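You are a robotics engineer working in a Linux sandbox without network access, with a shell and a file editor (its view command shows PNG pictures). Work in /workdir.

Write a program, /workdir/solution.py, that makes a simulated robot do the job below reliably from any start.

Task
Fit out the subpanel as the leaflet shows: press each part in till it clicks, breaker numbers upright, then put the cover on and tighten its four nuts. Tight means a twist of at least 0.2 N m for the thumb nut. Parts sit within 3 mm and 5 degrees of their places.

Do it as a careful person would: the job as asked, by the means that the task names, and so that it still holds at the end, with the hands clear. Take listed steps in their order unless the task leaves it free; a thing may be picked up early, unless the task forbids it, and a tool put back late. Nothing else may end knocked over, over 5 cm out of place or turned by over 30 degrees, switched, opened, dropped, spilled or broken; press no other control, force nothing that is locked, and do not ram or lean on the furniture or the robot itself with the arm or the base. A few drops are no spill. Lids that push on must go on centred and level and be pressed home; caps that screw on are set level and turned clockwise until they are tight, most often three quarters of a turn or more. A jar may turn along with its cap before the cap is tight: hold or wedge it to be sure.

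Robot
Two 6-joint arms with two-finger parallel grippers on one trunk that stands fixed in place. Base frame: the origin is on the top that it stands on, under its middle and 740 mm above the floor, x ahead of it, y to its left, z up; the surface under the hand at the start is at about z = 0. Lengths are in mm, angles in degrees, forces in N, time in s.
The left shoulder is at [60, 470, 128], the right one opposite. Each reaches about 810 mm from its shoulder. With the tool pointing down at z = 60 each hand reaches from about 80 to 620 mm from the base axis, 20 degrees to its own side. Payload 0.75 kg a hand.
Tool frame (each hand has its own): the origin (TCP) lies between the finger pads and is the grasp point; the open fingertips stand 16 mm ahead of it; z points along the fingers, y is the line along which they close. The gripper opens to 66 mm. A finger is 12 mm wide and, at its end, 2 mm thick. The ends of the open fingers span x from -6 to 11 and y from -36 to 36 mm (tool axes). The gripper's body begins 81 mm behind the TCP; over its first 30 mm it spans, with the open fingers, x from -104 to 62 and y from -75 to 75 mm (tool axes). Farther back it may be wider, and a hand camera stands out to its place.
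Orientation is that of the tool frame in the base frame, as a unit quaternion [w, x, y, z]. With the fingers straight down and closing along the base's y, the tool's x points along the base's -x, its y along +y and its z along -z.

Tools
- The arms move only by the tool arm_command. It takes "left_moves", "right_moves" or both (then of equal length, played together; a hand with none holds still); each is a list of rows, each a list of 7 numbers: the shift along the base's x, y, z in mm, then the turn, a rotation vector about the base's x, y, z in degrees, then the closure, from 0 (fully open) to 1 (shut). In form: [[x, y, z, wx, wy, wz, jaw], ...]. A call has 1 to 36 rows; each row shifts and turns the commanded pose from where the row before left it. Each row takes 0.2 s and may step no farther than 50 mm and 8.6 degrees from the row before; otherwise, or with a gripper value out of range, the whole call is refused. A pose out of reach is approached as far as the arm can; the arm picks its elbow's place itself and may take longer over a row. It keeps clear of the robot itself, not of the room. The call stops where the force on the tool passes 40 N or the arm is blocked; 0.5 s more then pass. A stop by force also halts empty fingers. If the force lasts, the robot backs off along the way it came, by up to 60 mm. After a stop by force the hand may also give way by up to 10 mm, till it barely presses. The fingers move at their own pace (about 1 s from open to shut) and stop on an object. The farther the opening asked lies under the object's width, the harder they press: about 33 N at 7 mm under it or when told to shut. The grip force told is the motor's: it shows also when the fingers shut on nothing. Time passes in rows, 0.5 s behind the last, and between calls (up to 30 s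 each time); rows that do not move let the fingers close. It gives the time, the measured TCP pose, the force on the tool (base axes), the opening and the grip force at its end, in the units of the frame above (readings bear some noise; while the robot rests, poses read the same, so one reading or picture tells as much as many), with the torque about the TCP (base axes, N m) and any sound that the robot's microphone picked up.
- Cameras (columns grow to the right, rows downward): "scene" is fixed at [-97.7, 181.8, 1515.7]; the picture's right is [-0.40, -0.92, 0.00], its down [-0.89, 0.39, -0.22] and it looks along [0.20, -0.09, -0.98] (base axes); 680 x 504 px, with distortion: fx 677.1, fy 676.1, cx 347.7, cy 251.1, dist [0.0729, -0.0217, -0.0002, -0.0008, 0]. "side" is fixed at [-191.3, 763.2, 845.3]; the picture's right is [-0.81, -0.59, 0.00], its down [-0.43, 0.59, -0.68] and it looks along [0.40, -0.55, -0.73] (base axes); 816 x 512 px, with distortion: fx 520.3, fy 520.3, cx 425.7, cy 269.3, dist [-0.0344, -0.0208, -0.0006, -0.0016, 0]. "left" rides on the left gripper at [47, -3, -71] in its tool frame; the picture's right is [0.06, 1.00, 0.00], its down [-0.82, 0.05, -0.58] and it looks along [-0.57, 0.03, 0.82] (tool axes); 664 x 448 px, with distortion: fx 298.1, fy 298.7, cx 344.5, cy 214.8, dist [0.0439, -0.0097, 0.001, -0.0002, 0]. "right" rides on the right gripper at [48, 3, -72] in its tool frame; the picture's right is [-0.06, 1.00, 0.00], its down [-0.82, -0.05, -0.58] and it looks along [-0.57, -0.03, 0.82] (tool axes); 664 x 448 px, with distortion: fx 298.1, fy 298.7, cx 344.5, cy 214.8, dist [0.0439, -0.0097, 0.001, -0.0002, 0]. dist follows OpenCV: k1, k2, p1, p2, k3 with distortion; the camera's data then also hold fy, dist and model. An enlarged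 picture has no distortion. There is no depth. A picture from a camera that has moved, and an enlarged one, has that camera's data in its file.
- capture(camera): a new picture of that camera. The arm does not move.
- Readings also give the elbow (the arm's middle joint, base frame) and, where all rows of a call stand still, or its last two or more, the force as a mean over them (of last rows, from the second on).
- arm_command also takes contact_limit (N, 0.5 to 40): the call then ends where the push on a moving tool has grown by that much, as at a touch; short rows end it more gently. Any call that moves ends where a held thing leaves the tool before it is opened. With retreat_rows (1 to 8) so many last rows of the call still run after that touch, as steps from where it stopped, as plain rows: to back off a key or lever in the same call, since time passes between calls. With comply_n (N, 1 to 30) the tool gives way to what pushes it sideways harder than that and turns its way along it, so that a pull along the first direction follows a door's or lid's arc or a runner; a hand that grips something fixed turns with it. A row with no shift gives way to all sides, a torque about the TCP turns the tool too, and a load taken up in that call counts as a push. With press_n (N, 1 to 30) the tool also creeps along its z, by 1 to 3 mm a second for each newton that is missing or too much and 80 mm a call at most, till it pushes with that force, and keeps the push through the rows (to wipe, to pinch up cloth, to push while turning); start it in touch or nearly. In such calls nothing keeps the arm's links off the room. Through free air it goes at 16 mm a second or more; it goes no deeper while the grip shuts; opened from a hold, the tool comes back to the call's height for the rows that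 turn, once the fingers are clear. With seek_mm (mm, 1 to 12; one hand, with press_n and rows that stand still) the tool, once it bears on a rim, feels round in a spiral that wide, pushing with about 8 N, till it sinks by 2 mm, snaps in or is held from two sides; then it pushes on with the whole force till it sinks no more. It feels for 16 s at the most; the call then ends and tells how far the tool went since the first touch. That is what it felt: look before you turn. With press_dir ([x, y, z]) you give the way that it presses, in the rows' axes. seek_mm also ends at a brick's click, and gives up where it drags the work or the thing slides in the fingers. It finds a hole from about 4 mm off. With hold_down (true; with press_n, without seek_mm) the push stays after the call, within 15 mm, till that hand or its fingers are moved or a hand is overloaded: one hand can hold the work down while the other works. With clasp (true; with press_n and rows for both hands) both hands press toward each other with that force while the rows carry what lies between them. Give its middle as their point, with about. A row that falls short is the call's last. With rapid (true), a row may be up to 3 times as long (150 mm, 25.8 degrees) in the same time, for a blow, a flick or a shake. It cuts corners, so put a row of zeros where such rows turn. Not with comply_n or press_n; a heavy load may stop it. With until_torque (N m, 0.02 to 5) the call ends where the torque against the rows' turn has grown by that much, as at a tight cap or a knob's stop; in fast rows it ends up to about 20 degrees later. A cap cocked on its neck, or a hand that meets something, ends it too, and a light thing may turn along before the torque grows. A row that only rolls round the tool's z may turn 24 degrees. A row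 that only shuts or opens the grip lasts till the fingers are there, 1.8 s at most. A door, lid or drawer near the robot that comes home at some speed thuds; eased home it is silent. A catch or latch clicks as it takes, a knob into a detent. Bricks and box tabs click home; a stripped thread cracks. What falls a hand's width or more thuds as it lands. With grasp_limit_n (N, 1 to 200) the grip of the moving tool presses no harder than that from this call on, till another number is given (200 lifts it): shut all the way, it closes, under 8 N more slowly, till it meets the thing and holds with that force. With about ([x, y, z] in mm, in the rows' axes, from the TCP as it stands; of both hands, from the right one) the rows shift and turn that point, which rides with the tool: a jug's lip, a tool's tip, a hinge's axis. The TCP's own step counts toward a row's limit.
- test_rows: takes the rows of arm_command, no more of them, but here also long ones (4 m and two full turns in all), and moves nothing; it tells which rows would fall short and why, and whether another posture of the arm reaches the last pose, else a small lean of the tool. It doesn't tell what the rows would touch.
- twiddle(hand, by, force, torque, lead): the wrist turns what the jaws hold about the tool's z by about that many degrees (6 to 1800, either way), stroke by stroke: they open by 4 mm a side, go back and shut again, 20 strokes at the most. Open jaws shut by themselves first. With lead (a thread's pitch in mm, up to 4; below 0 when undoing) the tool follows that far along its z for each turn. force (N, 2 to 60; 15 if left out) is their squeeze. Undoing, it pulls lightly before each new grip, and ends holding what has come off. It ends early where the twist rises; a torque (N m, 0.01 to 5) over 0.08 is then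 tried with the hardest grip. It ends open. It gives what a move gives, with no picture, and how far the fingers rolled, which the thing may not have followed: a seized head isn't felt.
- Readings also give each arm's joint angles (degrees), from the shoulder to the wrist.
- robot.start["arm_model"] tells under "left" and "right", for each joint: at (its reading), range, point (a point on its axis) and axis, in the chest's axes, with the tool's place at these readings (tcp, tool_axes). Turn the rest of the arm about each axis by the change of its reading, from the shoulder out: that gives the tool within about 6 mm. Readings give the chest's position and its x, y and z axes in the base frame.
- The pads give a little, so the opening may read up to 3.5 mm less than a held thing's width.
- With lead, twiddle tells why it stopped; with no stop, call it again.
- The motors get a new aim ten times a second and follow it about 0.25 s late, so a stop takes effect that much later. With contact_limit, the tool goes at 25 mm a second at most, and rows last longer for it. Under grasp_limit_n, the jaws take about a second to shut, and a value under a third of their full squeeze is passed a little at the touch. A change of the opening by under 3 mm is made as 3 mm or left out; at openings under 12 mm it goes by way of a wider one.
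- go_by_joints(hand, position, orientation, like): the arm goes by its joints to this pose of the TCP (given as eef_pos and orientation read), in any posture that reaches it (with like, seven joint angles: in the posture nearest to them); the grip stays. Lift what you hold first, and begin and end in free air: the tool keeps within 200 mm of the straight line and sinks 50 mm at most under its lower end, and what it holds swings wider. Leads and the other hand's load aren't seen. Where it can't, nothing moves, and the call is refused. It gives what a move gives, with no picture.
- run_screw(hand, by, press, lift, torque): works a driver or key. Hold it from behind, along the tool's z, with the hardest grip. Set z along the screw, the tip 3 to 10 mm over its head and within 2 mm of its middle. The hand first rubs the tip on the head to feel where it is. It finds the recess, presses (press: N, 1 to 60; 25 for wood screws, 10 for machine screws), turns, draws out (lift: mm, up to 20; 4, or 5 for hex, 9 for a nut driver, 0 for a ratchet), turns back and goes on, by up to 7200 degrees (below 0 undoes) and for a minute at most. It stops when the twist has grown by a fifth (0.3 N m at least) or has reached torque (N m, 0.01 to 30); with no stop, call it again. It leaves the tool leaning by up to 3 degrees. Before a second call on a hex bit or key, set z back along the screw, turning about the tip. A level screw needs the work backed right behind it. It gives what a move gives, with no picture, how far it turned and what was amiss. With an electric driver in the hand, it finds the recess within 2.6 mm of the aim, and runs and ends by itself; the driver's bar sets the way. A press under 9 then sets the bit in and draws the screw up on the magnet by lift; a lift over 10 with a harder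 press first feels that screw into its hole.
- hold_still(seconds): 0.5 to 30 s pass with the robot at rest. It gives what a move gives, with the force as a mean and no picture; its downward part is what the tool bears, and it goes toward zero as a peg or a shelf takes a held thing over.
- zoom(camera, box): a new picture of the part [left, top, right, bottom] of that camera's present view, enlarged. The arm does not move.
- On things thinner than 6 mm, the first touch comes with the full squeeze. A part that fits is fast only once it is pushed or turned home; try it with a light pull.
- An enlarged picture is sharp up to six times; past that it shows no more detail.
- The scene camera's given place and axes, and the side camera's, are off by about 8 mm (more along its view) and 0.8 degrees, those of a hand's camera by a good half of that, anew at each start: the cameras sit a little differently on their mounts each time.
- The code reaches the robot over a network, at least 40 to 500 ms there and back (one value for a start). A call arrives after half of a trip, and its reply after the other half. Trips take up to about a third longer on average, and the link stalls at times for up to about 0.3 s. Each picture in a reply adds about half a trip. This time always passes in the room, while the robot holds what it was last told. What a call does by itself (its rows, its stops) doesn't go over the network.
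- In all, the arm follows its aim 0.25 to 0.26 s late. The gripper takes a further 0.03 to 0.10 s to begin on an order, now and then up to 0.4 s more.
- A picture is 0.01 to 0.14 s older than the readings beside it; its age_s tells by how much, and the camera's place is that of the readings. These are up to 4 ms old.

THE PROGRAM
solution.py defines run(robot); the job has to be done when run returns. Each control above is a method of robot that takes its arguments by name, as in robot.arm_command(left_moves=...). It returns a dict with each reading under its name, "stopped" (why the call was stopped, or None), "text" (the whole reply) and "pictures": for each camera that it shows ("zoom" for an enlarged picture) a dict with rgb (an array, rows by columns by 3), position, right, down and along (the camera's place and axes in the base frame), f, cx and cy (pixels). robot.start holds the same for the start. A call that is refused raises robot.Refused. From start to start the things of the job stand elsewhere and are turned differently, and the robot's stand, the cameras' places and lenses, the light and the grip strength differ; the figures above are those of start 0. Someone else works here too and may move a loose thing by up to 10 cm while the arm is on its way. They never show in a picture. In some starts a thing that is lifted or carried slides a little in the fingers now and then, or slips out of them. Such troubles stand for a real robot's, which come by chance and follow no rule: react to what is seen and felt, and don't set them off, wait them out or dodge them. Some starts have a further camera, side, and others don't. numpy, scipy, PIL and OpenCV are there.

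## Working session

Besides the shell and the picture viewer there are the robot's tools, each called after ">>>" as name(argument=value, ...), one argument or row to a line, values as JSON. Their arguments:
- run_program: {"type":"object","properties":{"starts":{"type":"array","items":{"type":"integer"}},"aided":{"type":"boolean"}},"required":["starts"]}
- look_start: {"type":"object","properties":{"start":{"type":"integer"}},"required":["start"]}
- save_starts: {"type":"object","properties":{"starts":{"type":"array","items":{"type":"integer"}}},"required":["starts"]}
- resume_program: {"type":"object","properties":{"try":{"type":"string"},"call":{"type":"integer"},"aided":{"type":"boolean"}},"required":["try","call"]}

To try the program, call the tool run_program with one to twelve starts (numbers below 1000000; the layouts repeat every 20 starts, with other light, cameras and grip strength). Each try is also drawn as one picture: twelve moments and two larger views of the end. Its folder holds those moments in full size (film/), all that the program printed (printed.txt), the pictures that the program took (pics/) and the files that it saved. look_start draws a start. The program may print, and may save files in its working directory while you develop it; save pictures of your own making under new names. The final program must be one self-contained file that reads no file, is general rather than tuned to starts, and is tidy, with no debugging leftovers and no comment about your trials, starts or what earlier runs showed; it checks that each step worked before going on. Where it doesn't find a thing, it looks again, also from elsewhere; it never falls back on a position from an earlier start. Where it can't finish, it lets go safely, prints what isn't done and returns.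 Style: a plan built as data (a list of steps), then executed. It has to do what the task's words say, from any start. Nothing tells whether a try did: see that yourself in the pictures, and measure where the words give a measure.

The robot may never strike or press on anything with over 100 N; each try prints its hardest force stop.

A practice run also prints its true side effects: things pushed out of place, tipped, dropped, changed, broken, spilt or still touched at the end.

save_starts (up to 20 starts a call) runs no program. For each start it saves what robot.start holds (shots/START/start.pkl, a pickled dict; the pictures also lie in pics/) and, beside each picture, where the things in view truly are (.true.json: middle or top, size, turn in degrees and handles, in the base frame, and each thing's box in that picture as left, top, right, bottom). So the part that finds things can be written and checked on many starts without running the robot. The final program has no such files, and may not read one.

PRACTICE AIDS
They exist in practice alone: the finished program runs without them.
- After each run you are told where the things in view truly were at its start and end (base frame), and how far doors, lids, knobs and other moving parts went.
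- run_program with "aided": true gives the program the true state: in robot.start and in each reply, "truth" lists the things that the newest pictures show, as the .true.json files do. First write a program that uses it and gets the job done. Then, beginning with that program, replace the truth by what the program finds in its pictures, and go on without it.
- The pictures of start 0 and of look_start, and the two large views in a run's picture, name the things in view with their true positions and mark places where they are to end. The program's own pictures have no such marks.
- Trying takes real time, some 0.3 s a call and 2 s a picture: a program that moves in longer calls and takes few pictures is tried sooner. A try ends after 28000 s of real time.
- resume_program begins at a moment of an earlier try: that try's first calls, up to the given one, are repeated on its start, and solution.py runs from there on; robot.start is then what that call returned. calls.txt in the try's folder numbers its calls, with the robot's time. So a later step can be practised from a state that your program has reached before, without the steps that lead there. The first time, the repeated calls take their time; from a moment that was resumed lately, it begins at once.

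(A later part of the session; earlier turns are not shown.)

```bash
cd /workdir && cat src/c_find.py src/d_arm.py
```

```text
# ---------------------------------------------------------------- finding things

TABLE = np.array([[-40, -700], [680, 700]])  # the corners of the area where things may be
WORKTOP = np.array([[50, -510], [560, 600]])  # and of that where they may be put


def within(area, points):
    return ((points[..., :2] >= area[0]) & (points[..., :2] <= area[1])).all(-1)


@lru_cache(None)
def top_view(kind):
    """The kind seen from above: the size of a cell, and for each height and colour the cells that show it."""
    points = kind.shape.points
    cell = max(2.0, np.ptp(points[:, :2], axis=0).max() / 50)
    n = int(np.linalg.norm(points[:, :2], axis=1).max() / cell) + 4
    x, y = (a.ravel() for a in np.mgrid[-n:n + 1, -n:n + 1] * cell)
    eye = np.array([0.01, 0.01, 1e4])
    depth, solid, _ = kind.shape.cast(eye, unit(np.c_[x, y, 0 * x] - eye))
    hit = np.isfinite(depth)
    keys = np.c_[np.round((eye[2] - depth[hit]) / (2 * cell)) * 2 * cell, kind.shape.colours[solid[hit]]]
    patches = []
    for key in np.unique(keys, axis=0):
        mask = np.zeros(len(x), np.float32)
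        mask[hit] = (keys == key).all(1)
        if mask.sum() > 0.03 * hit.sum():
            patches.append((key[0], tone(key[1:]), mask.reshape(2 * n + 1, -1)))
    return cell, patches


@lru_cache(16)
def table_tone(picture):
    """How far the picture's light and colour cast shift the tone of the wooden top."""
    off = picture.tones(1.2)[::6, ::6] - tone(WOOD)
    rays = picture.rays(np.indices(off.shape[:2])[::-1].transpose(1, 2, 0) * 6.0)
    wooden = (np.abs(off) < (0.45, 0.15, 0.2)).all(-1) & within(WORKTOP, picture.eye - rays * picture.eye[2] / rays[..., 2:])
    return np.median(off[wooden], axis=0) if wooden.sum() > 50 else np.zeros(3)


def alike(tones, expected):
    """How like the expected tones the seen ones are, from 0 to 1."""
    spread = (0.45, 0.2, 0.25) + np.abs(expected) * (0, 0.35, 0.35)
    return np.exp(-(((tones - expected) / spread) ** 2).sum(-1)).astype(np.float32)


def resembles(picture, points, expected):
    pixels = picture.pixels(points)
    return picture.inside(pixels) * alike(sample(picture.tones(1.2), pixels) - table_tone(picture), expected)


def suspects(pictures, kind, yaws):
    """The places on the table whose colours look most like the kind from above."""
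    cell, patches = top_view(kind)
    n = len(patches[0][2]) // 2
    x, y = np.meshgrid(*(np.arange(low - n * cell, high + n * cell, cell) for low, high in TABLE.T), indexing="ij")
    whole = sum(mask for _, _, mask in patches)
    ring = cv2.dilate(whole, np.ones((7, 7))) - cv2.dilate(whole, np.ones((3, 3)))
    layers = []
    for z, colour, mask in patches:
        layer = np.max([resembles(picture, np.stack([x, y, z + 0 * x], -1), colour) for picture in pictures], 0)
        share = np.sqrt(mask.sum()) / sum(np.sqrt(m.sum()) for _, _, m in patches)
        layers.append((layer, share * (mask / mask.sum() - 0.7 * ring / ring.sum())))
    scores = np.array([sum(cv2.filter2D(layer, -1, cv2.warpAffine(mask, spin, mask.shape)) for layer, mask in layers)
                       for spin in (cv2.getRotationMatrix2D((n, n), yaw, 1) for yaw in yaws)])
    best = scores.max(0) * within(TABLE, np.dstack([x, y]))
    peaks = np.argwhere((best == cv2.dilate(best, np.ones((9, 9)))) & (best > 0.1))
    peaks = sorted(map(tuple, peaks), key=lambda p: -best[p])[:25]
    return [level(x[p], y[p], yaws[scores[:, p[0], p[1]].argmax()]) for p in peaks]


def measure(pictures, kind, T, spread, others=(), reaches=(8, 5, 3, 2), pivot=None):
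    """Fits a thing that is near the pose T to the pictures: its pose and the share of its edges that are seen.
    spread is how far it may be off; without a pivot, along and about the base's axes through its middle."""
    pivot = inv(T) @ pose(apply(T, kind.shape.centre)) if pivot is None else pivot
    plain = fit(pictures, kind.shape, T, spread, others, reaches, pivot)[:2]
    if plain[1] > 0.7 or (kind.shape.glaring.tops == kind.shape.tops).all():
        return plain
    glaring = fit(pictures, kind.shape.glaring, T, spread, [(shape.glaring, U) for shape, U in others], reaches, pivot)[:2]
    return max(plain, glaring, key=lambda trial: trial[1])


def slid(picture, kind, T, reach, others):
    """The pose, shifted level by up to reach mm to where the thing's edges agree best with the picture."""
    middle = apply(T, kind.shape.centre)
    ray = apply(sweep(picture, kind.shape, T, reach * picture.scale(T), others), kind.shape.centre) - picture.eye
    return shifted(T, *(picture.eye + ray * (middle - picture.eye)[2] / ray[2] - middle))


def footprint(shape, T):
    return cv2.convexHull(apply(T, shape.points)[:, :2].astype(np.float32))


def overlaps(shape, T, others):
    mine = footprint(shape, T)
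    return any(cv2.intersectConvexConvex(mine, footprint(*other))[0] > 0.25 * cv2.contourArea(mine) for other in others)


def hue_match(picture, kind, T, others=()):
    """How well the colours of the thing's faces agree with the picture, from 0 to 1."""
    shape = kind.shape
    points, normals, solids = apply(T, shape.skin[0]), shape.skin[1] @ T[:3, :3].T, shape.skin[2]
    facing = (normals * unit(picture.eye - points)).sum(1) * picture.shows(points, [(shape, T), *others])
    likeness = np.max([resembles(picture, points, look.tones(solids, normals[:, 2])) for look in (shape, shape.glaring)], 0)
    matches, weights = [0.0], [1e-3]
    for colour in np.unique(shape.colours, axis=0):
        mine = (shape.colours[solids] == colour).all(1) & (facing > 0.4)
        if mine.sum() > 3:
            matches.append(np.percentile(likeness[mine], 70))
            weights.append(np.sqrt(mine.sum()) * (0.2 + np.linalg.norm(tone(colour)[1:])))
    return np.average(matches, weights=weights)


def on_wood(picture, kind, T, others):
    """The share of a thing's surroundings in the picture that looks like the table, or like one of the others."""
    outline, scale = cv2.convexHull(picture.pixels(apply(T, kind.shape.points)).astype(np.float32))[:, 0], picture.scale(T)
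    outward = np.array([(np.cos(a), np.sin(a)) for a in np.radians(range(0, 360, 10))])
    ring = outline[(outward @ outline.T).argmax(1)] + 7 * scale * outward
    ring = ring[picture.inside(ring) & np.isinf(trace(others, picture.eye, picture.rays(ring))[0])]
    yellowness = (sample(picture.tones(1.2), ring) - table_tone(picture) - tone(WOOD))[:, 2] if len(ring) else np.zeros(1)
    return np.mean(np.abs(yellowness) < 0.12)


def in_view(picture, kind, T, others=()):
    """The share of a thing that lies in the picture and behind none of the others."""
    return picture.shows(apply(T, kind.shape.points[::len(kind.shape.points) // 60 + 1]), others).mean()


def best_view(pictures, kind, T):
    return max(pictures, key=lambda picture: in_view(picture, kind, T) * picture.scale(T) ** 0.4)


def find(pictures, kind, others=(), count=1):
    """Up to count things of the kind that stand on the table, as (score, pose), the surest first."""
    step = 4 if top_view(kind)[0] > 2 else 12
    yaws = np.arange(-40, 41, step) if kind.faces_robot else np.arange(0, kind.period or 1, step)
    guesses = (T for T in suspects(pictures, kind, yaws)
               if not overlaps(kind.shape, T, others) and in_view(best_view(pictures, kind, T), kind, T, others) > 0.45)
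    trials, found = [], []
    for guess in islice(guesses, count + 3):
        picture = best_view(pictures, kind, guess)
        first = int(np.clip(3 * top_view(kind)[0] * picture.scale(guess), 5, 24))
        for flip in (0, 180) if kind.period == 360 and not kind.faces_robot else (0,):
            T, score = measure([picture], kind, guess @ level(0, 0, flip), (10, 10, 1.5, 0.5, 0.5, 10), others,
                               (first, first * 2 // 3, 5, 3, 2, 2))
            score *= 1 if kind.faces_robot or kind is COVER else min(1.2 * on_wood(picture, kind, T, others), 1) ** 2
            trials.append((score * hue_match(picture, kind, T, others), level(T[0, 3], T[1, 3], yaw_of(T))))
    for score, T in sorted(trials, key=lambda trial: -trial[0]):
        if not overlaps(kind.shape, T, [*others, *((kind.shape, place) for _, place in found)]):
            found.append((score, T))
    return found[:count]


class Survey:
    """Tells, for every second pixel of a picture, how well a scene explains it. If there is an earlier picture
    of the same view, with the scene as it was then, it stands in for the scene wherever that is unchanged."""

    def __init__(self, picture, scene, earlier=None, then=()):
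        seen = picture.tones(1.2)[::2, ::2]
        self.picture, self.scene, self.seen = picture, scene, seen - table_tone(picture)
        self.rays = picture.rays(np.indices(seen.shape[:2])[::-1].transpose(1, 2, 0) * 2.0)
        depth, expected = trace(scene + picture.hand, picture.eye, self.rays.reshape(-1, 3))
        self.depth = np.minimum(depth.reshape(seen.shape[:2]), picture.eye[2] / np.maximum(-self.rays[..., 2], 0.05))
        self.explained = cv2.dilate(alike(self.seen, expected.reshape(seen.shape)), np.ones((3, 3)))
        if earlier:
            moved = ~np.isclose(trace(then, picture.eye, self.rays.reshape(-1, 3))[0], depth).reshape(seen.shape[:2])
            change = seen - earlier.tones(1.2)[::2, ::2]
            same = np.exp(-(((change - np.median(change, axis=(0, 1))) / 0.1) ** 2).sum(-1))
            self.explained = np.where(cv2.dilate(moved.astype(np.uint8), np.ones((7, 7))), self.explained,
                                      np.maximum(same, 0.5 * self.explained))

    def confirms(self, kind, T):
        """Whether the picture looks as it should where it shows a thing of the scene."""
        points = apply(T, kind.shape.skin[0])
        points = points[self.picture.shows(points, self.scene)]
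        return len(points) < 20 or sample(self.explained, self.picture.pixels(points) / 2).mean() > 0.55

    def evidence(self, kind):
        """For each pixel and each solid of the kind: how much better that solid explains it than the scene does."""
        solids = np.arange(len(kind.shape.colours))
        likeness = np.max([alike(self.seen[:, :, None], look.tones(solids, 0 * solids + upward))
                           for look, upward in ((kind.shape, 0.2), (kind.shape, 1), (kind.shape.glaring, 1))], 0)
        return np.log((likeness + 0.12) / (self.explained[..., None] + 0.12)).astype(np.float32)

    def strangers(self, kind):
        """The patches on the table that the scene does not explain and that have the kind's colours: (strength, place)."""
        places = self.picture.eye + self.rays * (self.depth - kind.shape.size[2] / 3)[..., None]
        size = kind.shape.radius * self.picture.focal[0] / np.median(self.depth) / 2
        large = np.bincount(kind.shape.skin[2], minlength=len(kind.shape.colours)) > 40
        strength = within(TABLE, places) * np.maximum(self.evidence(kind)[..., large].max(-1), 0)
        strength = cv2.GaussianBlur(strength, (0, 0), 0.45 * size, borderType=cv2.BORDER_CONSTANT)
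        peaks = (strength == cv2.dilate(strength, np.ones((int(size) + 3,) * 2))) & (strength > 0.15)
        return list(zip(strength[peaks], places[peaks]))

    def resting_poses(self, kind, place):
        """The likeliest poses of a thing that lies on the scene near the place. From each face down and each
        turn, random steps climb toward a pose that covers the evidence and lies low."""
        shape, evidence, random = kind.shape, self.evidence(kind), np.random.default_rng(0)
        points, normals, solids = shape.skin[0] - shape.centre, *shape.skin[1:]
        relief = Relief(self.scene, place + 3 * shape.radius * np.array([[-1], [1]]))
        faces = [(0, 0, 0), (90, 0, 0), (180, 0, 0), (-90, 0, 0), (0, 90, 0), (0, -90, 0)]
        faces = faces[:1] if kind is COVER else faces if kind.period else faces[:3]
        turns = np.array([turn(0, 0, yaw) @ turn(face) for face in faces for yaw in range(0, 360, 30)])
        middles, rows = np.tile(place, (len(turns), 1)), np.arange(len(turns))
        for spread in np.geomspace(1, 0.1, 20):
            steps = random.normal(size=(len(turns), 24, 6)) * spread * np.r_[[0.3 * shape.radius] * 3, 14, 14, 14]
            steps[:, 0], steps[:, 1:9, 3:5] = 0, 0
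            turns = Rotation.from_rotvec(steps[..., 3:].reshape(-1, 3), degrees=True).as_matrix().reshape(-1, 24, 3, 3) @ turns[:, None]
            middles = middles[:, None] + steps[..., :3]
            middles[..., 2] += relief.lift(middles[:, :, None] + points @ turns.swapaxes(2, 3))
            cloud = middles[:, :, None] + points @ turns.swapaxes(2, 3)
            pixels = self.picture.pixels(cloud)
            column, row = np.moveaxis(np.clip(pixels / 2 + 0.5, 0, np.array(self.depth.shape[::-1]) - 1).astype(int), -1, 0)
            shown = self.picture.inside(pixels) & (np.linalg.norm(cloud - self.picture.eye, axis=-1) < self.depth[row, column] + 4)
            facing = np.maximum(unit(self.picture.eye - place) @ turns @ normals.T, 0)
            merits = (shown * facing * evidence[row, column, solids]).mean(-1) - 0.05 * middles[..., 2] / shape.radius
            best = merits.argmax(1)
            turns, middles, merits = turns[rows, best], middles[rows, best], merits[rows, best]
        marks, poses = np.eye(3)[0 if kind.period else 2:] * shape.radius + shape.centre, []
        for i in np.argsort(-merits):
            T = pose(middles[i], turns[i]) @ pose(-shape.centre)
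            if all(np.abs(apply(T, marks) - apply(other, marks)).max() > 0.35 * shape.radius for other in poses):
                poses.append(T)
        return poses[:12]


# ---------------------------------------------------------------- the arms

DOWN = pose(rotation=np.diag([-1.0, 1.0, -1.0]))
OPEN, TIP = 66.0, 16.0
PADS = np.array([2.0, 0, TIP - 4])  # where the fingers hold a thing, in the tool frame
FINGER = (48, 48, 50)
STIFFNESS = np.array([1.4, 4.7, 4.4, 0.9, 1.3, 0.42])  # N m for a degree by which a joint trails its command


def finger_section(z, opening, side):
    """The four corners of a finger's cross-section at z along the tool."""
    back = TIP - z
    return [(x, side * (opening / 2 + 0.078 * back + y), z)
            for y in (0, min(1.5 + 0.274 * back, 22)) for x in (-1.4 - 0.319 * back, 8.5 + 0.226 * back + 7 * (z < -43))]


@lru_cache(64)
def finger_shape(opening):
    spans = ((TIP, -28, 1), (-28, -40, 0), (-40, -46, 0), (-46, -70, 0))
    return Shape([(np.array(finger_section(a, opening, side) + finger_section(b, opening, side)), FINGER, weight)
                  for side in (1, -1) for a, b, weight in spans], spacing=2.0)


@lru_cache(64)
def hand_points(opening):
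    """Points on the outside of the fingers, the camera and the gripper's body, in the tool frame."""
    sections = np.array([finger_section(z, opening, side) for z in np.r_[TIP:-75:-7] for side in (1, -1)])
    fingers = np.vstack([sections.reshape(-1, 3), (sections[:, 0::2] + sections[:, 1::2]).reshape(-1, 3) / 2])
< truncated lines 256-329 >
...fsets, self.base = np.zeros(6), np.eye(4)
        self.told_mount = inv(self.chain.forward(self.q)[0]) @ Picture(start["pictures"][side]).place
        self.mount = self.seen_mount = self.told_mount
        self.aim, self.aim_known, self.reply, self.clicks, self.holding = self.q, False, start, 0, 0.0
        self.leads = np.array([[0, 0.25], [-0.95, 0.6], [-0.5, 0.45], [0, 0.1], [0, 0.15], [0, 0.25]], float)
        self.doubt = np.tile(np.diag([0.3, 0.1]) ** 2, (6, 1, 1))

    def placed(self, q):
        """The true pose of the tool at these readings."""
        return self.base @ self.chain.forward(q + self.offsets)[0]

    @property
    def tool(self):
        return self.placed(self.q)

    def joints(self, goal):
        """The readings at which the tool truly has this pose, or None."""
        q = self.chain.joints(inv(self.base) @ goal)
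        return None if q is None else q - self.offsets

    def leaned(self, goal, about=(0, 0, 0)):
        return self.base @ self.chain.leaned(inv(self.base) @ goal, about)

    def near(self, goal, q):
        """The readings for a pose, or a leaning one if that is too far, that lie nearest to q."""
        return self.chain.solve(inv(self.base) @ self.leaned(goal), q + self.offsets) - self.offsets

    def load(self, q):
        """Sag and drag of the shoulder grow with the reach."""
        return np.array([1, abs(self.chain.forward(q)[1][2, 1]) / 7, 1, 1, 1, 1])

    def lead(self, q, direction=0):
        return self.load(q) * (self.leads[:, 0] + self.leads[:, 1] * direction)

    def rates(self, point):
        """How a point that rides with the tool shifts and turns for a degree of each joint."""
        J = self.chain.forward(self.q + self.offsets)[1]
        J[:3] += np.radians(np.cross(J[3:].T, self.tool[:3, :3] @ point)).T
        return J

    @property
    def force(self):
        return np.array(self.reply.get(self.side + "_mean force", self.reply[self.side + "_force"]))

    def read(self, reply):
        self.reply, self.opening = reply, reply[self.side + "_grip_width"]
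        self.clicks += any(line.startswith("heard") and "snap" in line for line in reply["text"].splitlines())
        w, x, y, z = reply[self.side + "_orientation"]
        told = pose(reply[self.side + "_eef_pos"], Rotation.from_quat((x, y, z, w)).as_matrix())
        q = np.array(reply[self.side + "_joint angles"])[self.chain.real]
        T, J = self.chain.forward(q)
        self.q = q + np.linalg.solve(J.T @ J + 2 * np.eye(6), J.T @ gap(T, told))
        return reply

    def look(self):
        picture = Picture(self.robot.capture(camera=self.side)["pictures"][self.side])
        self.q = self.chain.solve(picture.place @ inv(self.told_mount), self.q)
        picture.place, picture.hand = self.tool @ self.mount, [(finger_shape(round(self.opening * 2) / 2), self.tool)]
        return picture

    def call(self, control, **arguments):
        """Runs a control that moves the arm. Returns why it stopped or fell short, or None."""
        try:
            reply = self.read(control(**arguments))
        except self.robot.Refused as refusal:
            self.aim, self.aim_known = self.q + self.lead(self.q), False
            raise Failed(f"the {self.side} arm refuses: {refusal}") from refusal
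        stopped = reply["stopped"] or next((line for line in reply["text"].splitlines() if "out of reach" in line), None)
        if stopped:
            self.aim, self.aim_known = self.q + self.lead(self.q), False
        if self.holding and self.opening < self.holding - 4:
            self.holding = 0.0
            raise Failed(f"the {self.side} hand lost what it held")
        return stopped

    def reset(self, goal):
        """Goes to a pose in free air by a call that also makes the commanded pose known again."""
        q = self.needed(self.leaned(goal))
        T = self.chain.forward(q + self.lead(q))[0]
        x, y, z, w = Rotation.from_matrix(T[:3, :3]).as_quat()
        if not self.call(self.robot.go_by_joints, hand=self.side, position=T[:3, 3].tolist(), orientation=[w, x, y, z],
                         like=self.reply[self.side + "_joint angles"]):
            self.aim, self.aim_known = q + self.lead(q), True
        LOG("reset", self.aim - self.q, gap(goal, self.tool))  #DBG

    def send(self, aims, **options):
        """Plays joint commands, one to a row. Returns why the arm stopped short, or None."""
        for first in range(0, len(aims), 36):
            poses = [self.chain.forward(q)[0] for q in [self.aim, *aims[first:first + 36]]]
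            rows = [[*map(float, gap(a, b)), 1 - self.jaw / OPEN] for a, b in zip(poses, poses[1:])]
            self.aim = aims[first:first + 36][-1]
            if stopped := self.call(self.robot.arm_command, **{self.side + "_moves": rows}, **options):
                return stopped
        return None

    def learn(self, before, asked):
        """Updates sag and drag from where the joints came to rest after a move."""
        moved, lead, (T, J) = self.q - before, self.aim - self.q, self.chain.forward(self.q)
        if self.chain.span(T) > 565:  # nearly stretched, the elbow may lag with hardly any effect on the tool
            idle = np.linalg.svd(J * np.array([[1], [1], [1], [5], [5], [5]]))[2][-1]
            lead -= idle / idle[2] * (lead - self.lead(self.q, np.sign(asked)))[2]
        lead /= self.load(self.q)
        wander = 0.04 + np.array([0, 0.012, 0.008, 0, 0.003, 0]) * np.abs(moved[1:3]).sum()
        for j in range(6):
            self.doubt[j] += np.diag([wander[j], 0.4 * wander[j]]) ** 2
            h = np.array([1, np.sign(asked[j])])
            surprise, variance = lead[j] - h @ self.leads[j], h @ self.doubt[j] @ h + 0.13 ** 2
            if h[1] and surprise ** 2 < 2 + 9 * variance and (moved[j] * h[1] > 0.12 or surprise * h[1] > 0):
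                gain = self.doubt[j] @ h / variance
                self.leads[j] += gain * surprise
                self.leads[j, 1] = np.clip(self.leads[j, 1], 0.05, 1.5)
                self.doubt[j] -= np.outer(gain, h @ self.doubt[j])

    def follow(self, path, speed=45.0, free=True, spin=7.8, **options):
        """Moves through these readings, at most speed mm and spin degrees a row, and eases into the last.
        free says that nothing should be in the way."""
        before, aims, points = self.q, [], np.array([self.q, *path])
        asked = np.where(np.abs(np.diff(points, axis=0)) > 0.05, np.diff(points, axis=0), 0)
        idle = ~asked.any(0) & (np.abs(points[-1] - self.q) < 0.05)
        fine = np.array([self.aim, *(q + np.where(idle, self.aim - self.q, self.lead(q, np.sign(move)))
                                     for a, b, move in zip(points, points[1:], asked) for q in np.linspace(a, b, 7)[1:])])
        poses = [self.chain.forward(q)[0] for q in fine]
        gaps = np.array([gap(a, b) for a, b in zip(poses, poses[1:])])
        rows = np.maximum(np.linalg.norm(gaps[:, :3], axis=1) / speed, np.linalg.norm(gaps[:, 3:], axis=1) / spin)
        clock = np.r_[0, np.cumsum(rows + 1e-9)]
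        ease = [t for t in clock[-1] - np.array([0.55, 0.15]) if t > 0.1] + [clock[-1]]
        for t in [*np.linspace(0, ease[0], int(np.ceil(ease[0])) + 1)[1:], *ease[1:]]:
            aims.append(np.array([np.interp(t, clock, column) for column in fine.T]))
        stopped = self.send(aims, **options, **({"rapid": True} if spin > 8 else {}))
        if free and stopped:
            raise Failed(stopped)
        if free and self.aim_known:
            self.learn(before, asked[-1])
        return stopped

    def line(self, start, goal):
        """Readings along a straight line between two poses of about the same turn."""
        way = gap(start, goal)
        shares = np.linspace(0, 1, int(np.linalg.norm(way[:3]) / 30) + 2)[1:]
        poses = [pose(start[:3, 3] + s * way[:3], turn(s * way[3:]) @ start[:3, :3]) for s in shares]
        return [self.needed(self.leaned(T)) for T in poses]

    def needed(self, goal):
        q = self.joints(goal)
        if q is None:
            raise Failed(f"the {self.side} arm can't reach {goal[:3, 3].round()}")
        return q

    def slide(self, goal, **options):
        return self.follow(self.line(self.tool, goal), **options)

    def rise(self, by, **options):
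        """Goes straight up into free air."""
        goal = shifted(self.tool, 0, 0, by)
        self.slide(goal, **options)
        if not self.aim_known:
            self.reset(goal)

    def travel(self, goal, height):
        """Goes up to the height, across and down to the goal. In a wide swing it draws the hand in."""
        here = self.tool
        above = shifted(goal, 0, 0, max(height - goal[2, 3], 0))
        path = self.line(here, shifted(here, 0, 0, height - here[2, 3])) if here[2, 3] < height - 3 else []
        first, last = path[-1] if path else self.q, self.needed(self.leaned(above))
        ends = np.array([self.placed(first)[:3, 3], self.placed(last)[:3, 3]])
        for share in np.linspace(0, 1, int(np.linalg.norm(ends[1] - ends[0]) / 50) + 2)[1:-1]:
            q = first + share * (last - first)
            T = self.placed(q)
            out = (ends[0] + share * (ends[1] - ends[0]) - self.chain.shoulder) * (1, 1, 0)
            drawn = np.clip(np.linalg.norm(out) - 400, 0, 2 * abs(last[0] - first[0])) * np.sin(np.pi * share)
            path.append(self.near(shifted(T, *(-drawn * unit(out))), q))
        self.follow(path + [last] + (self.line(above, goal) if goal[2, 3] < height else []))

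    def glide(self, goal, scene, cargo=()):
        """Goes to the goal on a straight course, unhurried, and keeps the hand and these points of the tool's
        frame just clear of the scene on the way."""
        here, last = self.tool, self.needed(self.leaned(goal))
        way = goal[:3, 3] - here[:3, 3]
        shares = np.linspace(0, 1, int(max(np.linalg.norm(way[:2]) / 20, np.abs(last - self.q).max() / 12)) + 2)
        guesses = self.q + shares[:, None] * (last - self.q)
        stations = [pose(here[:3, 3] + share * way, self.placed(q)[:3, :3]) for share, q in zip(shares, guesses)]
        body = np.vstack([hand_points(round(max(self.opening, self.jaw))), *cargo])
        points = np.array([apply(T, body) for T in stations])
        lifts = np.maximum(Relief(scene, points.reshape(-1, 3), 24).lift(points) + 22, 0)
        lifts = (lifts - 0.8 * np.linalg.norm(way[:2]) * np.abs(shares - shares[:, None])).max(1)
        stations = [shifted(T, 0, 0, lift) for T, lift in zip(stations, lifts)]
        path = self.line(here, stations[0]) if lifts[0] > 1 else []
        path += [self.near(T, q) for T, q in zip(stations[1:], guesses[1:])]
        self.follow(path + (self.line(stations[-1], goal) if lifts[-1] > 1 else []), 22)

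    def settle(self, goal, within, point=(0, 0, 0), tries=6):
        """Nudges the joints till a point that rides with the tool is within (shifts and turns) of where the goal
        has it. Joints stick and slip, so each nudge moves only those that are worth the scatter."""
        for attempt in range(tries + 1):
            miss = gap(self.tool @ pose(point), goal @ pose(point)) / within
            LOG("settle", self.side, miss * within)  #DBG
            if np.abs(miss).max() < 1 or attempt == tries:
                return miss * within
            J, choices = self.rates(point) / np.array(within)[:, None], []
            for chosen in np.array(list(np.ndindex((2,) * 6)), bool)[1:]:
                step = np.zeros(6)
                step[chosen] = np.linalg.lstsq(J[:, chosen], miss, rcond=None)[0]
                scatter = 0.1 + np.maximum(0.2 - np.abs(step), 0) + (0, 0.15 * (step[1] < 0), 0, 0, 0, 0)
                cost = ((miss - J @ step) ** 2).sum() + ((J * scatter)[:, chosen] ** 2).sum() + 0.02 * step @ step
                choices.append((cost, step))
            self.follow([self.q + min(choices, key=lambda choice: choice[0])[1]])

    def push(self, newtons, point, direction=(0, 0, -1)):
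        """Presses at a point that rides with the tool, by commanding each joint ahead as far as its share of the
        force bends it. With no force the arm only takes its load off."""
        bend = np.degrees(self.rates(point)[:3].T @ direction) * newtons / 1000 / STIFFNESS
        aim = self.q + self.lead(self.q, np.clip(bend / 0.2, -1, 1)) + bend
        way = gap(self.chain.forward(self.aim)[0], self.chain.forward(aim)[0])
        return self.send([*np.linspace(self.aim, aim, int(np.linalg.norm(way[:3]) / 8) + 3)[1:], aim, aim, aim])

    def grip(self, opening):
        self.jaw, self.holding = float(np.clip(opening, 0, OPEN)), 0.0
        self.send([self.aim])

    def find_mount(self, backdrops):
        """Finds the camera's true place on the gripper from the open fingers in its picture. The brightest of
        several pictures of them shows them best."""
        picture, tool, shape, trials = self.look(), self.tool, finger_shape(OPEN), []
        picture.rgb, picture.hand = np.max([picture.rgb, *backdrops], 0), []
        for depth in (-12, -6, 0, 6, 12):
            T = sweep(picture, shape, tool @ pose((0, 0, depth)), 45)
            trials.append(fit([picture], shape, pose(T[:3, 3], tool[:3, :3]), (5, 5, 5, 0.5, 0.5, 0.5), (),
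                              (20, 14, 8, 5, 3, 3), pose(self.mount[:3, 3]), tool))
        T, score, _ = max(trials, key=lambda trial: trial[1])
        LOG("fingers", self.side, score, six(inv(self.mount) @ inv(T) @ picture.place))  #DBG
        if score < 0.5:
            raise Failed(f"the {self.side} camera does not show the fingers")
        self.mount = self.seen_mount = inv(T) @ picture.place


def calibrate(arms, views, panel):
    """Sets the arms' joint offsets and camera mounts so that all views of the panel agree; returns its pose.
    A view is (arm, readings, the panel's pose in the camera's frame, the covariance of that pose)."""
    spread = np.tile([1, 1, 1, 2.5, 1.5, 3, 0.6, 0.6, 0.8, 0.4, 0.4, 0.4, 0.7, 0.7, 1, 0.2, 0.2, 0.01], len(arms))
    floor = np.diag([0.15, 0.15, 0.15, 0.05, 0.05, 0.04]) ** 2
    weights = [np.linalg.cholesky(np.linalg.inv(0.25 * covariance + floor)).T for *_, covariance in views]

    def misses(x):
        for arm, values in zip(arms, (x[3:] * spread).reshape(len(arms), -1)):
            arm.offsets, arm.mount = values[:6], arm.seen_mount @ nudge(values[6:12])
            arm.base = pose(arm.chain.shoulder) @ nudge(values[12:]) @ pose(-arm.chain.shoulder)
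        back = inv(level(*x[:3]))
        return np.concatenate([x[3:], *(weight @ six(back @ arm.placed(q) @ arm.mount @ T)
                                        for (arm, q, T, _), weight in zip(views, weights))])

    x = np.r_[panel[:2, 3], yaw_of(panel), np.zeros(len(spread))]
    x = least_squares(misses, x, loss="soft_l1", f_scale=2, ftol=1e-4).x
    LOG("calib", x[:3], (x[3:] * spread).reshape(len(arms), -1), np.abs(misses(x)[len(spread):]).reshape(-1, 6).max(1))  #DBG
    misses(x)
    return level(*x[:3])
```

```bash
cd /workdir && cat src/e_ways.py src/z_plan.py dev/harness.py dev/main.py dev/drops.py
```

```text
# ---------------------------------------------------------------- ways to hold and carry

TILTS = (0, 8, 16, 24, 34, 45)
WAYS = [(False, 0), (False, 8), (False, 16), (True, 0), (True, 8), (False, 24), (True, 16), (True, 24),
        (False, 34), (True, 34), (False, 45), (True, 45)]  # by way of the table or not, and the last tilt; best first


def fallen(T):
    """0 for a thing that is upright, 1 for one on its side, 2 for one upside down."""
    return int(T[2, 2] < 0.7) + int(T[2, 2] < -0.7)


@dataclass(eq=False)
class Thing:
    kind: Kind
    pose: np.ndarray
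    fitted: bool = False
    lost: bool = False

    @property
    def stands(self):
        return self.pose[2, 2] > 0.995 and self.pose[2, 3] < 2.5


@dataclass
class Hold:
    """A way in which an arm holds a thing that has the given pose: grasp is the tool's pose in the thing's frame."""
    arm: Arm
    pose: np.ndarray
    grasp: np.ndarray
    width: float
    slack: float  # how much wider than that the fingers open
    cost: float = 0.0

    @property
    def tool(self):
        return self.pose @ self.grasp

    @property
    def opening(self):
        return min(self.width + self.slack, OPEN)


def fitting_grasp(kind, spin, tilt):
    """The grasp with which a thing is fitted, turned by spin and tilted about the closing line."""
    height = kind.grip + 4 * np.cos(np.radians(tilt)) + 6 * abs(np.sin(np.radians(tilt)))
    return level(kind.handle, 0, 90 + spin, height) @ DOWN @ pose(rotation=turn(0, tilt, 0)) @ pose(-PADS)


@lru_cache(None)
def all_grasps(kind):
    """Every grasp at the kind's pinches in which the fingers touch it nowhere else: (grasp, width)."""
    grasps = []
    for (axis, width, middle), angle, flip in product(kind.pinches, range(0, 360, 10), (0, 180)):
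        R = np.roll(np.eye(3), axis - 1, 0) @ turn(0, angle, 0) @ turn(0, 0, flip)
        grasp = pose(middle, R) @ pose((-3.5, 0, 5 - TIP))
        if kind.shape.distance(apply(grasp, finger_shape(round(width + 2)).points)) > 0:
            spins = range(0, 180, 15) if axis < 2 and not kind.period else (0,)
            grasps += [(level(0, 0, spin) @ grasp, width) for spin in spins]
    return grasps


def stances(grasp):
    """The tilts of the tool at which a thing in this grasp can be set down, and how far it then has to settle."""
    axis = grasp[2] if abs(grasp[2, 1]) < 0.7 else grasp[0]
    tilts = [(90 * k - np.degrees(np.arctan2(axis[0], axis[2])) + 180) % 360 - 180 for k in range(4)]
    return [(tilt - settle * np.sign(tilt), settle) for tilt in tilts for settle in (0, 6, 12) if 0 <= abs(tilt) - settle < 53]


class Ways:
    """The ways in which the arms can hold and carry one thing among the others."""

    def __init__(self, thing, arms, others, misses):
        self.thing, self.kind, self.arms, self.others, self.misses = thing, thing.kind, arms, others, misses

    def room(self, tool, opening, tips=True):
        """How far the hand, with or without its fingertips, stays from the table and the other things."""
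        points = hand_points(round(opening))
        points = apply(tool, points if tips else points[points[:, 2] < 5])
        near = [(shape, T) for shape, T in self.others
                if np.linalg.norm(points - apply(T, shape.centre), axis=1).min() < shape.radius + 15]
        return min([points[:, 2].min() + 6, *(shape.distance(apply(inv(T), points)) for shape, T in near)])

    def rated(self, hold):
        """Whether the hold is in reach and has room; sets its cost."""
        arm, tool = hold.arm, hold.tool
        swings = (-35, 35) if self.kind is NUT and hold.pose[2, 3] > RIM + 3 else (0,)
        span = max(arm.chain.span(hold.pose @ level(0, 0, swing) @ hold.grasp) for swing in swings)
        if span > Chain.STRETCH or (room := self.room(tool, hold.opening)) < 1.5 or (q := arm.joints(tool)) is None:
            return False
        if tool[2, 2] > -0.9 and arm.joints(arm.leaned(shifted(tool, 0, 0, 140))) is None:
            return False
        above = self.room(shifted(tool, 0, 0, 9), hold.opening)
        missed = sum(np.abs(gap(tool, other)).max() < 12 for other in self.misses)
        hold.cost += 0.3 * max(12 - room, 0) + max(12 - above, 0) + 0.1 * max(span - 570, 0) + (q[5] / 120) ** 2 + 3 * missed
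        return True

    def holds(self, arm, place, tilt, slack):
        """The best hold with this tilt on the upright thing at that place, for each grasp that symmetry keeps apart."""
        kind, best = self.kind, {}
        for spin in np.arange(0, 360, 180 if kind.period else 15):
            key = spin if kind.period == 360 else 0
            hold = Hold(arm, place @ level(0, 0, spin - key), fitting_grasp(kind, key, tilt), kind.width, slack)
            if self.rated(hold):
                best[key] = min(hold, best.get(key, hold), key=lambda choice: choice.cost)
        return best

    def carry(self, arm, start, end, tilt):
        """The best pair of holds, at the start and at the end, with which this arm can carry the thing, or None."""
        ends = self.holds(arm, end, tilt, 8)
        starts = self.holds(arm, start, tilt, 16) if ends else {}
        return min(((starts[key], ends[key]) for key in starts if key in ends), key=cost_of, default=None)

    @cached_property
    def clearance(self):
        """A map of how far each place of the worktop is from its border and the other things."""
        relief = Relief(self.others, WORKTOP)
        free = np.pad(relief.heights[1:-1, 1:-1] == 0, 1).astype(np.uint8)
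        relief.heights = -relief.CELL * cv2.distanceTransform(free, cv2.DIST_L2, 5)
        return relief

    def free_places(self, arms, rest, yaws, roomy):
        """Poses of the thing on the table, turned from the pose rest, that are clear of the rest; the best first."""
        spots = np.mgrid[80:520:12, -500:580:12, 0:1].reshape(3, -1).T
        spans = np.max([np.linalg.norm((spots - arm.chain.shoulder)[:, :2], axis=1) for arm in arms], 0)
        costs = np.abs(spans - 400).clip(50) + 0.15 * np.linalg.norm(spots - self.thing.pose[:3, 3], axis=1)
        places = []
        for yaw in yaws:
            room = -self.clearance.lift(spots[:, None] + apply(level(0, 0, yaw) @ rest, self.kind.shape.skin[0][::4]) * (1, 1, 0))
            places += [(costs[i] + 2 * max(roomy - room[i], 0), *spots[i, :2], yaw) for i in np.flatnonzero((room > 16) & (spans < 640))]
        return [level(*place) @ rest for _, *place in sorted(places)[:120]]

    def relay(self, tilt, finishers, goal):
        """A carry to a place on the table from which one of the finishers (arm, tilt) takes the thing to the goal."""
        starts = [(min(hold.cost for hold in holds.values()), arm, signed) for arm in self.arms for signed in {tilt, -tilt}
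                  if (holds := self.holds(arm, self.thing.pose, signed, 16))]
        for (_, arm, signed), (last, last_tilt) in product(sorted(starts, key=lambda start: start[0]), finishers):
            places = self.free_places((arm, last), np.eye(4), (0, 45, 90, 135, 180, -45, -90, -135) if self.kind.period else (0,), 50)
            pairs = ((cost_of(pair) + cost_of(rest), pair) for place in places[:12] + places[12::9]
                     if (pair := self.carry(arm, self.thing.pose, place, signed)) and (rest := self.carry(last, place, goal, last_tilt)))
            if pairs := list(islice(pairs, 4)):
                return min(pairs, key=lambda choice: choice[0])[1]
        return None

    def landing(self, hold, tilt):
        """The best hold in which the arm, with the tool at this tilt, sets the thing down on a free place, or None."""
        shape, held = self.kind.shape, DOWN @ pose(rotation=turn(0, tilt, 0)) @ inv(hold.grasp)
        rest = shifted(held, *-apply(held, shape.centre)[:2], -apply(held, shape.points)[:, 2].min())
        if apply(rest @ hold.grasp, hand_points(round(hold.opening)))[:, 2].min() < 2:
            return None
        places = self.free_places([hold.arm], rest, range(0, 360, 30), 50 if self.kind is COVER else 110)
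        ends = [Hold(hold.arm, place, hold.grasp, hold.width, hold.slack) for place in places[:12] + places[12::7]]
        return min(filter(self.rated, ends), key=lambda end: end.cost + abs(end.arm.joints(end.tool)[3]) / 20, default=None)

    def righting(self, start, must_turn=False):
        """The first of the carries that get the thing from the pose start to stand upright on a free place, or None."""
        plans = []
        for (grasp, width), arm in product(all_grasps(self.kind), self.arms):
            hold, tool = Hold(arm, start, grasp, width, 12), start @ grasp
            lean = np.degrees(np.arccos(np.clip(-tool[2, 2], -1, 1)))
            lever = np.linalg.norm(apply(grasp, PADS) - self.kind.shape.centre)
            hold.cost = (lean / 40) ** 2 + 8 * tool[2, 1] ** 2 + lever / 40 + max(width - 52, 0) / 4
            if lean < 53 and abs(tool[2, 1]) < 0.72 and self.rated(hold):
                for tilt, settle in stances(grasp):
                    left = fallen(DOWN @ pose(rotation=turn(0, tilt, 0)) @ inv(grasp))
                    if left < fallen(start) or left == fallen(start) and not must_turn:
                        plans.append((hold.cost + (tilt / 40) ** 2 + settle / 8 + 6 * left, hold, tilt, left))
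        pairs = ((hold, end, left) for _, hold, tilt, left in sorted(plans, key=lambda plan: plan[0])[:60]
                 if (end := self.landing(hold, tilt)))
        return next(((hold, end) for hold, end, left in islice(pairs, 6) if not left or self.righting(end.pose, True)), None)


def cost_of(holds):
    return sum(hold.cost for hold in holds)


def route(candidates, goal):
    """The next carry that brings one of several like things toward the goal: the thing, the holds at the start
    and at the end, and whether that end is the goal. What no arm can carry all the way goes by way of the table."""
    first = candidates[0]
    finishers = lru_cache(None)(lambda size: [(arm, tilt) for arm in first.arms for tilt in {size, -size}
                                              if first.holds(arm, goal, tilt, 8)])
    for by_table, size in WAYS:
        if by_table:
            hops = (([(ways.thing, pair) for ways in candidates if (pair := ways.relay(tilt, finishers(size), goal))]
                     for tilt in TILTS) if finishers(size) and first.kind is not COVER else ())
            hops = next(filter(None, hops), [])
        else:
            hops = [(ways.thing, pair) for ways in candidates for arm, tilt in finishers(size)
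                    if (pair := ways.carry(arm, ways.thing.pose, goal, tilt))]
        if hops:
            thing, pair = min(hops, key=lambda hop: cost_of(hop[1]))
            return thing, *pair, not by_table
    return None


# ---------------------------------------------------------------- the plan

@dataclass(eq=False)
class Step:
    name: str
    action: object
    kind: Kind
    seat: np.ndarray  # in the panel's frame
    beside: tuple = (0, 0)  # it comes down at this offset, clear of its neighbour


SINGLES = [RED_BREAKER, BLUE_BREAKER, YELLOW_BREAKER, RED_BREAKER, RED_BREAKER, BLUE_BREAKER]
PLAN = [
    *(Step(f"bushing {i + 1}", Job.press_in, BUSHING, level(*hole, z=5)) for i, hole in enumerate(HOLES)),
    Step("neutral bar", Job.press_in, NEUTRAL_BAR, level(76.2, 86.1, z=FLOOR)),
    Step("ground bar", Job.press_in, GROUND_BAR, level(76.2, -86.1, z=FLOOR)),
    *(Step(f"lug cover {i + 1}", Job.press_in, LUG_COVER, level(*lug, z=FLOOR)) for i, lug in enumerate(LUGS)),
    Step("main breaker in slots 1 and 2", Job.press_in, DOUBLE_BREAKER, level(-5, 3 * SLOT, z=19.5)),
    *(Step(f"{kind.name} in slot {i + 3}", Job.press_in, kind, level(-5, (1.5 - i) * SLOT, z=19.5), (0, -7))
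      for i, kind in enumerate(SINGLES)),
    Step("cover", Job.lay_on, COVER, level(0, 0, z=RIM)),
    *(Step(f"thumb nut {i + 1}", Job.screw_on, NUT, level(*stud, z=71.7)) for i, stud in enumerate(STUDS)),
]


def attempt(job, name, action, tries):
    """Runs an action till it works, letting go after each setback; returns whether it worked."""
    for _ in range(tries):
        try:
            action()
            return True
        except Failed as reason:
            print(f"{name}: {reason}")
            LOG("FAILED", name, reason)  #DBG
            job.let_go()
            CHECKPOINT(job, "failed", step=name)  #DBG
    return False


def carry_out(job, step):
    job.tidy_up()
    step.action(job, step)


def run(robot):
    job, undone = Job(robot), list(PLAN)
    if attempt(job, "getting ready", job.get_ready, 3):
        while undone and attempt(job, undone[0].name, lambda: carry_out(job, undone[0]), 7):
            undone.pop(0)
    for arm in job.arms:
        attempt(job, "taking the hands clear", lambda: job.park(arm), 2)
    print("Not done: " + ", ".join(step.name for step in undone) if undone else "The subpanel is fitted out and closed.")
import os; os.environ['OMP_NUM_THREADS']=os.environ['OPENBLAS_NUM_THREADS']='1'
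import sys,pickle,time,numpy as np,cv2
cv2.setNumThreads(1)
import sol
np.set_printoptions(precision=2,suppress=True,linewidth=200)
LOGF=[None]; REC=[None]
def LOG(*a):
    if LOGF[0] is None: LOGF[0]=open('log.txt','a')
    r=REC[0]
    print(f'#{r.n if r else 0}',*[round(float(x),2) if isinstance(x,(float,np.floating)) else x for x in a],file=LOGF[0],flush=True)
sol.LOG=LOG
SKIP=('time_s','left_','right_','chest ')
class Rec:
    def __init__(s,robot,n=0): s._r=robot; s.n=n; s.start=robot.start; s.Refused=robot.Refused; REC[0]=s; s.f=open('replies.pkl','ab')
    def __getattr__(s,k):
        f=getattr(s._r,k)
        def call(**a):
            try: r=f(**a)
            except s.Refused as e: s.n+=1; LOG('REFUSED',k,e); raise
            s.n+=1
            extra=[l for l in r['text'].split('\n') if not l.startswith(SKIP) and 'joints allow' not in l] if k not in('capture','zoom') else []
            if extra or r['stopped']: LOG('>>',k,r['stopped'],extra)
            pickle.dump((s.n,k,a,{x:y for x,y in r.items() if x not in('pictures',)}),s.f); s.f.flush()
            return r
        return call
KINDS={v.name:v for v in vars(sol).values() if isinstance(v,sol.Kind)}; KINDS.update({'step '+v.name:v for v in sol.PLAN})
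SHAPES={id(v.shape):k for k,v in KINDS.items() if isinstance(v,sol.Kind)}; KINDS.update({'shape '+k:KINDS[k].shape for k in SHAPES.values()})
class P(pickle.Pickler):
    def persistent_id(s,o): return 'shape '+SHAPES[id(o)] if id(o) in SHAPES else 'step '+o.name if isinstance(o,sol.Step) else o.name if isinstance(o,sol.Kind) else 'robot' if isinstance(o,Rec) else None
def checkpoint(job,name=None,**extra):
    n=REC[0].n
    for p in job.first_pictures: p.blurred={}
    with open(f'ck_{n}.pkl','wb') as f: P(f).dump((job,extra))
    LOG('checkpoint',name)
def restore(path,robot=None):
    rec=Rec(robot,int(path.split('_')[-1][:-4])) if robot else None
    class U(pickle.Unpickler):
        def persistent_load(s,i): return rec if i=='robot' else KINDS[i]
    return U(open(path,'rb')).load()
sol.CHECKPOINT=checkpoint
def replay(job,d,upto):
    f=open(d+'/replies.pkl','rb'); aims={a.side:a.chain.forward(a.aim)[0] for a in job.arms}
    while True:
        try: n,k,args,r=pickle.load(f)
        except EOFError: break
        if n>upto: break
        for arm in job.arms:
            s=arm.side
            if k=='arm_command' and s+'_moves' in args:
                for row in args[s+'_moves']: aims[s]=sol.pose(aims[s][:3,3]+row[:3],sol.turn(row[3:6])@aims[s][:3,:3]); arm.jaw=66*(1-row[6])
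                arm.read(r); arm.aim=arm.chain.solve(aims[s],arm.q)
    if REC[0]: REC[0].n=upto
FROM=['/workdir/runs/0[2-9][0-9]*']
def auto_restore(robot):
    import glob
    t=robot.start['time_s']; c=[]
    for f in glob.glob(FROM[0]+'/ck_*.pkl'):
        try:
            job,_=restore(f)
        except Exception: continue
        r=max((a.reply for a in job.arms),key=lambda r:r['time_s'])
        c.append((sum(np.abs(np.subtract(r[s+'_eef_pos'],robot.start[s+'_eef_pos'])).sum() for s in ('left','right'))+.02*abs(r['time_s']-t),f))
    d,f=min(c); out=restore(f,robot); LOG('restored',f,d); return out
from harness import *
from sol import *
from harness import LOG
import traceback
import drops
TRIES=[6]; DROP=set()
def steps(job,first=0,last=99,skip=()):
    for i,step in list(enumerate(PLAN))[first:last]:
        if i in skip: continue
        checkpoint(job,step.name,step=step.name)
        if i in DROP: drops.arm_for(job,step,int(abs(job.panel.pose[0,3])*1000)+i)
        try:
            if not attempt(job,step.name,lambda: carry_out(job,step),TRIES[0]): print('GAVE UP',step.name); LOG('GAVE UP',step.name); return
        except Exception: LOG(traceback.format_exc()); print('CRASH at',step.name); return
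    checkpoint(job,'end',step='end')
    for arm in job.arms: job.park(arm)
    print('DONE')
def ready(robot):
    job=Job(Rec(robot)); assert attempt(job,'ready',job.get_ready,2); return job
def fresh(robot,last=99,skip=()):
    steps(ready(robot),0,last,skip)
def resume(robot,n=99,skip=()):
    job,x=auto_restore(robot); i=[s.name for s in PLAN].index(x['step'])
    steps(job,i,i+n,skip)
"""dev only: drops each part once on purpose, and draws what the search makes of it."""
from harness import *
import sol, dbg, vis
from sol import *
from harness import LOG
STATE={'armed':False,'job':None,'rng':None,'seat':None,'modes':None}
_send=Arm.send; _glide=Arm.glide; _inspect=Job.inspect; _close=Job.close_views; _over=Job.overview
def glide(self,goal,scene,cargo=()):
    job=STATE['job']
    STATE['now']=bool(STATE['armed'] and len(cargo) and np.linalg.norm((goal@job.load.held)[:2,3]-STATE['seat'][:2,3])<15)
    try: return _glide(self,goal,scene,cargo)
    finally: STATE['now']=False
def send(self,aims,**o):
    if not STATE.get('now'): return _send(self,aims,**o)
    job,rng=STATE['job'],STATE['rng']; STATE['now']=STATE['armed']=False
    P=np.array([(inv(job.panel.pose)@self.placed(q)@job.load.held)[:3,3] for q in aims])
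    out=np.maximum(np.abs(P[:,0])-118,np.abs(P[:,1])-148)
    mode=rng.choice(STATE['modes'])
    wall=int(np.argmax(out<0))
    k={'wall':wall-1+rng.integers(-1,1),'in':rng.integers(wall,max(len(aims)-3,wall+1)),'any':rng.integers(2,len(aims)-2)}[mode]
    k=int(np.clip(k,1,len(aims)-3)); LOG('DROP',job.load.thing.kind.name,mode,P[k+1])
    _send(self,aims[:k][:-1][:max(k-3,0)]) if k>33 else None
    first=max(k-3,0) if k>33 else 0
    part=aims[first:k+3]; poses=[self.chain.forward(q)[0] for q in [self.aim,*part]]
    rows=[[*map(float,gap(a,b)),1.0 if i+first<k else max(0,1-(self.holding+10)/OPEN)] for i,(a,b) in enumerate(zip(poses,poses[1:]))]
    self.aim=part[-1]; self.holding=0.0; self.jaw=min(self.opening+10,OPEN)
    self.call(self.robot.arm_command,**{self.side+'_moves':rows})
    raise Failed('dropped on purpose')
LAST={}
def close_views(self,point):
    LAST['pics']=_close(self,point); return LAST['pics']
def slim(pics):
    for p in pics: p.blurred={}
    return pics
def overview(self):
    pics=_over(self)
    if self.first_pictures:
        slim(self.first_pictures)
        with open(f'look_{REC[0].n}.pkl','wb') as f: P(f).dump((self,pics))
    return pics
def sheet(thing,pics,others,title,ok):
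    ims=[]
    for p in pics:
        c=apply(thing.pose,thing.kind.shape.centre); r=int(np.clip(thing.kind.shape.radius*p.scale(pose(c))*1.3,50,300)); 
        im=dbg.overlay(p,[(thing.kind.shape,thing.pose)],2,others=others); u=np.clip(p.pixels(c),0,p.size).astype(int)*2+600
        im=cv2.resize(cv2.copyMakeBorder(im,600,600,600,600,0)[u[1]-2*r:u[1]+2*r,u[0]-2*r:u[0]+2*r],(200,200),interpolation=cv2.INTER_AREA); ims.append(im)
    while len(ims)<3: ims.append(np.zeros((200,200,3),np.uint8))
    im=np.hstack(ims); cv2.putText(im,title,(3,14),0,.5,(0,255,0) if ok else (255,0,0),2); return im
def inspect(self,thing,guesses):
    old=thing.pose; ok=_inspect(self,thing,guesses); n=REC[0].n
    with open(f'insp_{n}.pkl','wb') as f: P(f).dump((thing.kind,guesses,self.scene(thing),slim(LAST['pics']),thing.pose,ok))
    shown=Thing(thing.kind,thing.pose if ok else guesses[0])
    vis.save(f'insp_{n:04d}.png',sheet(shown,LAST['pics'],self.scene(thing),f'{os.getcwd().split("_")[-1]} #{n} {thing.kind.name} f{fallen(shown.pose)}',ok))
    return ok
Arm.send,Arm.glide,Job.inspect,Job.close_views,Job.overview=send,glide,inspect,close_views,overview
def arm_for(job,step,seed,modes=('wall','wall','in','any')):
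    STATE.update(armed=True,job=job,rng=np.random.default_rng(seed),seat=job.panel.pose@step.seat,modes=modes)
```

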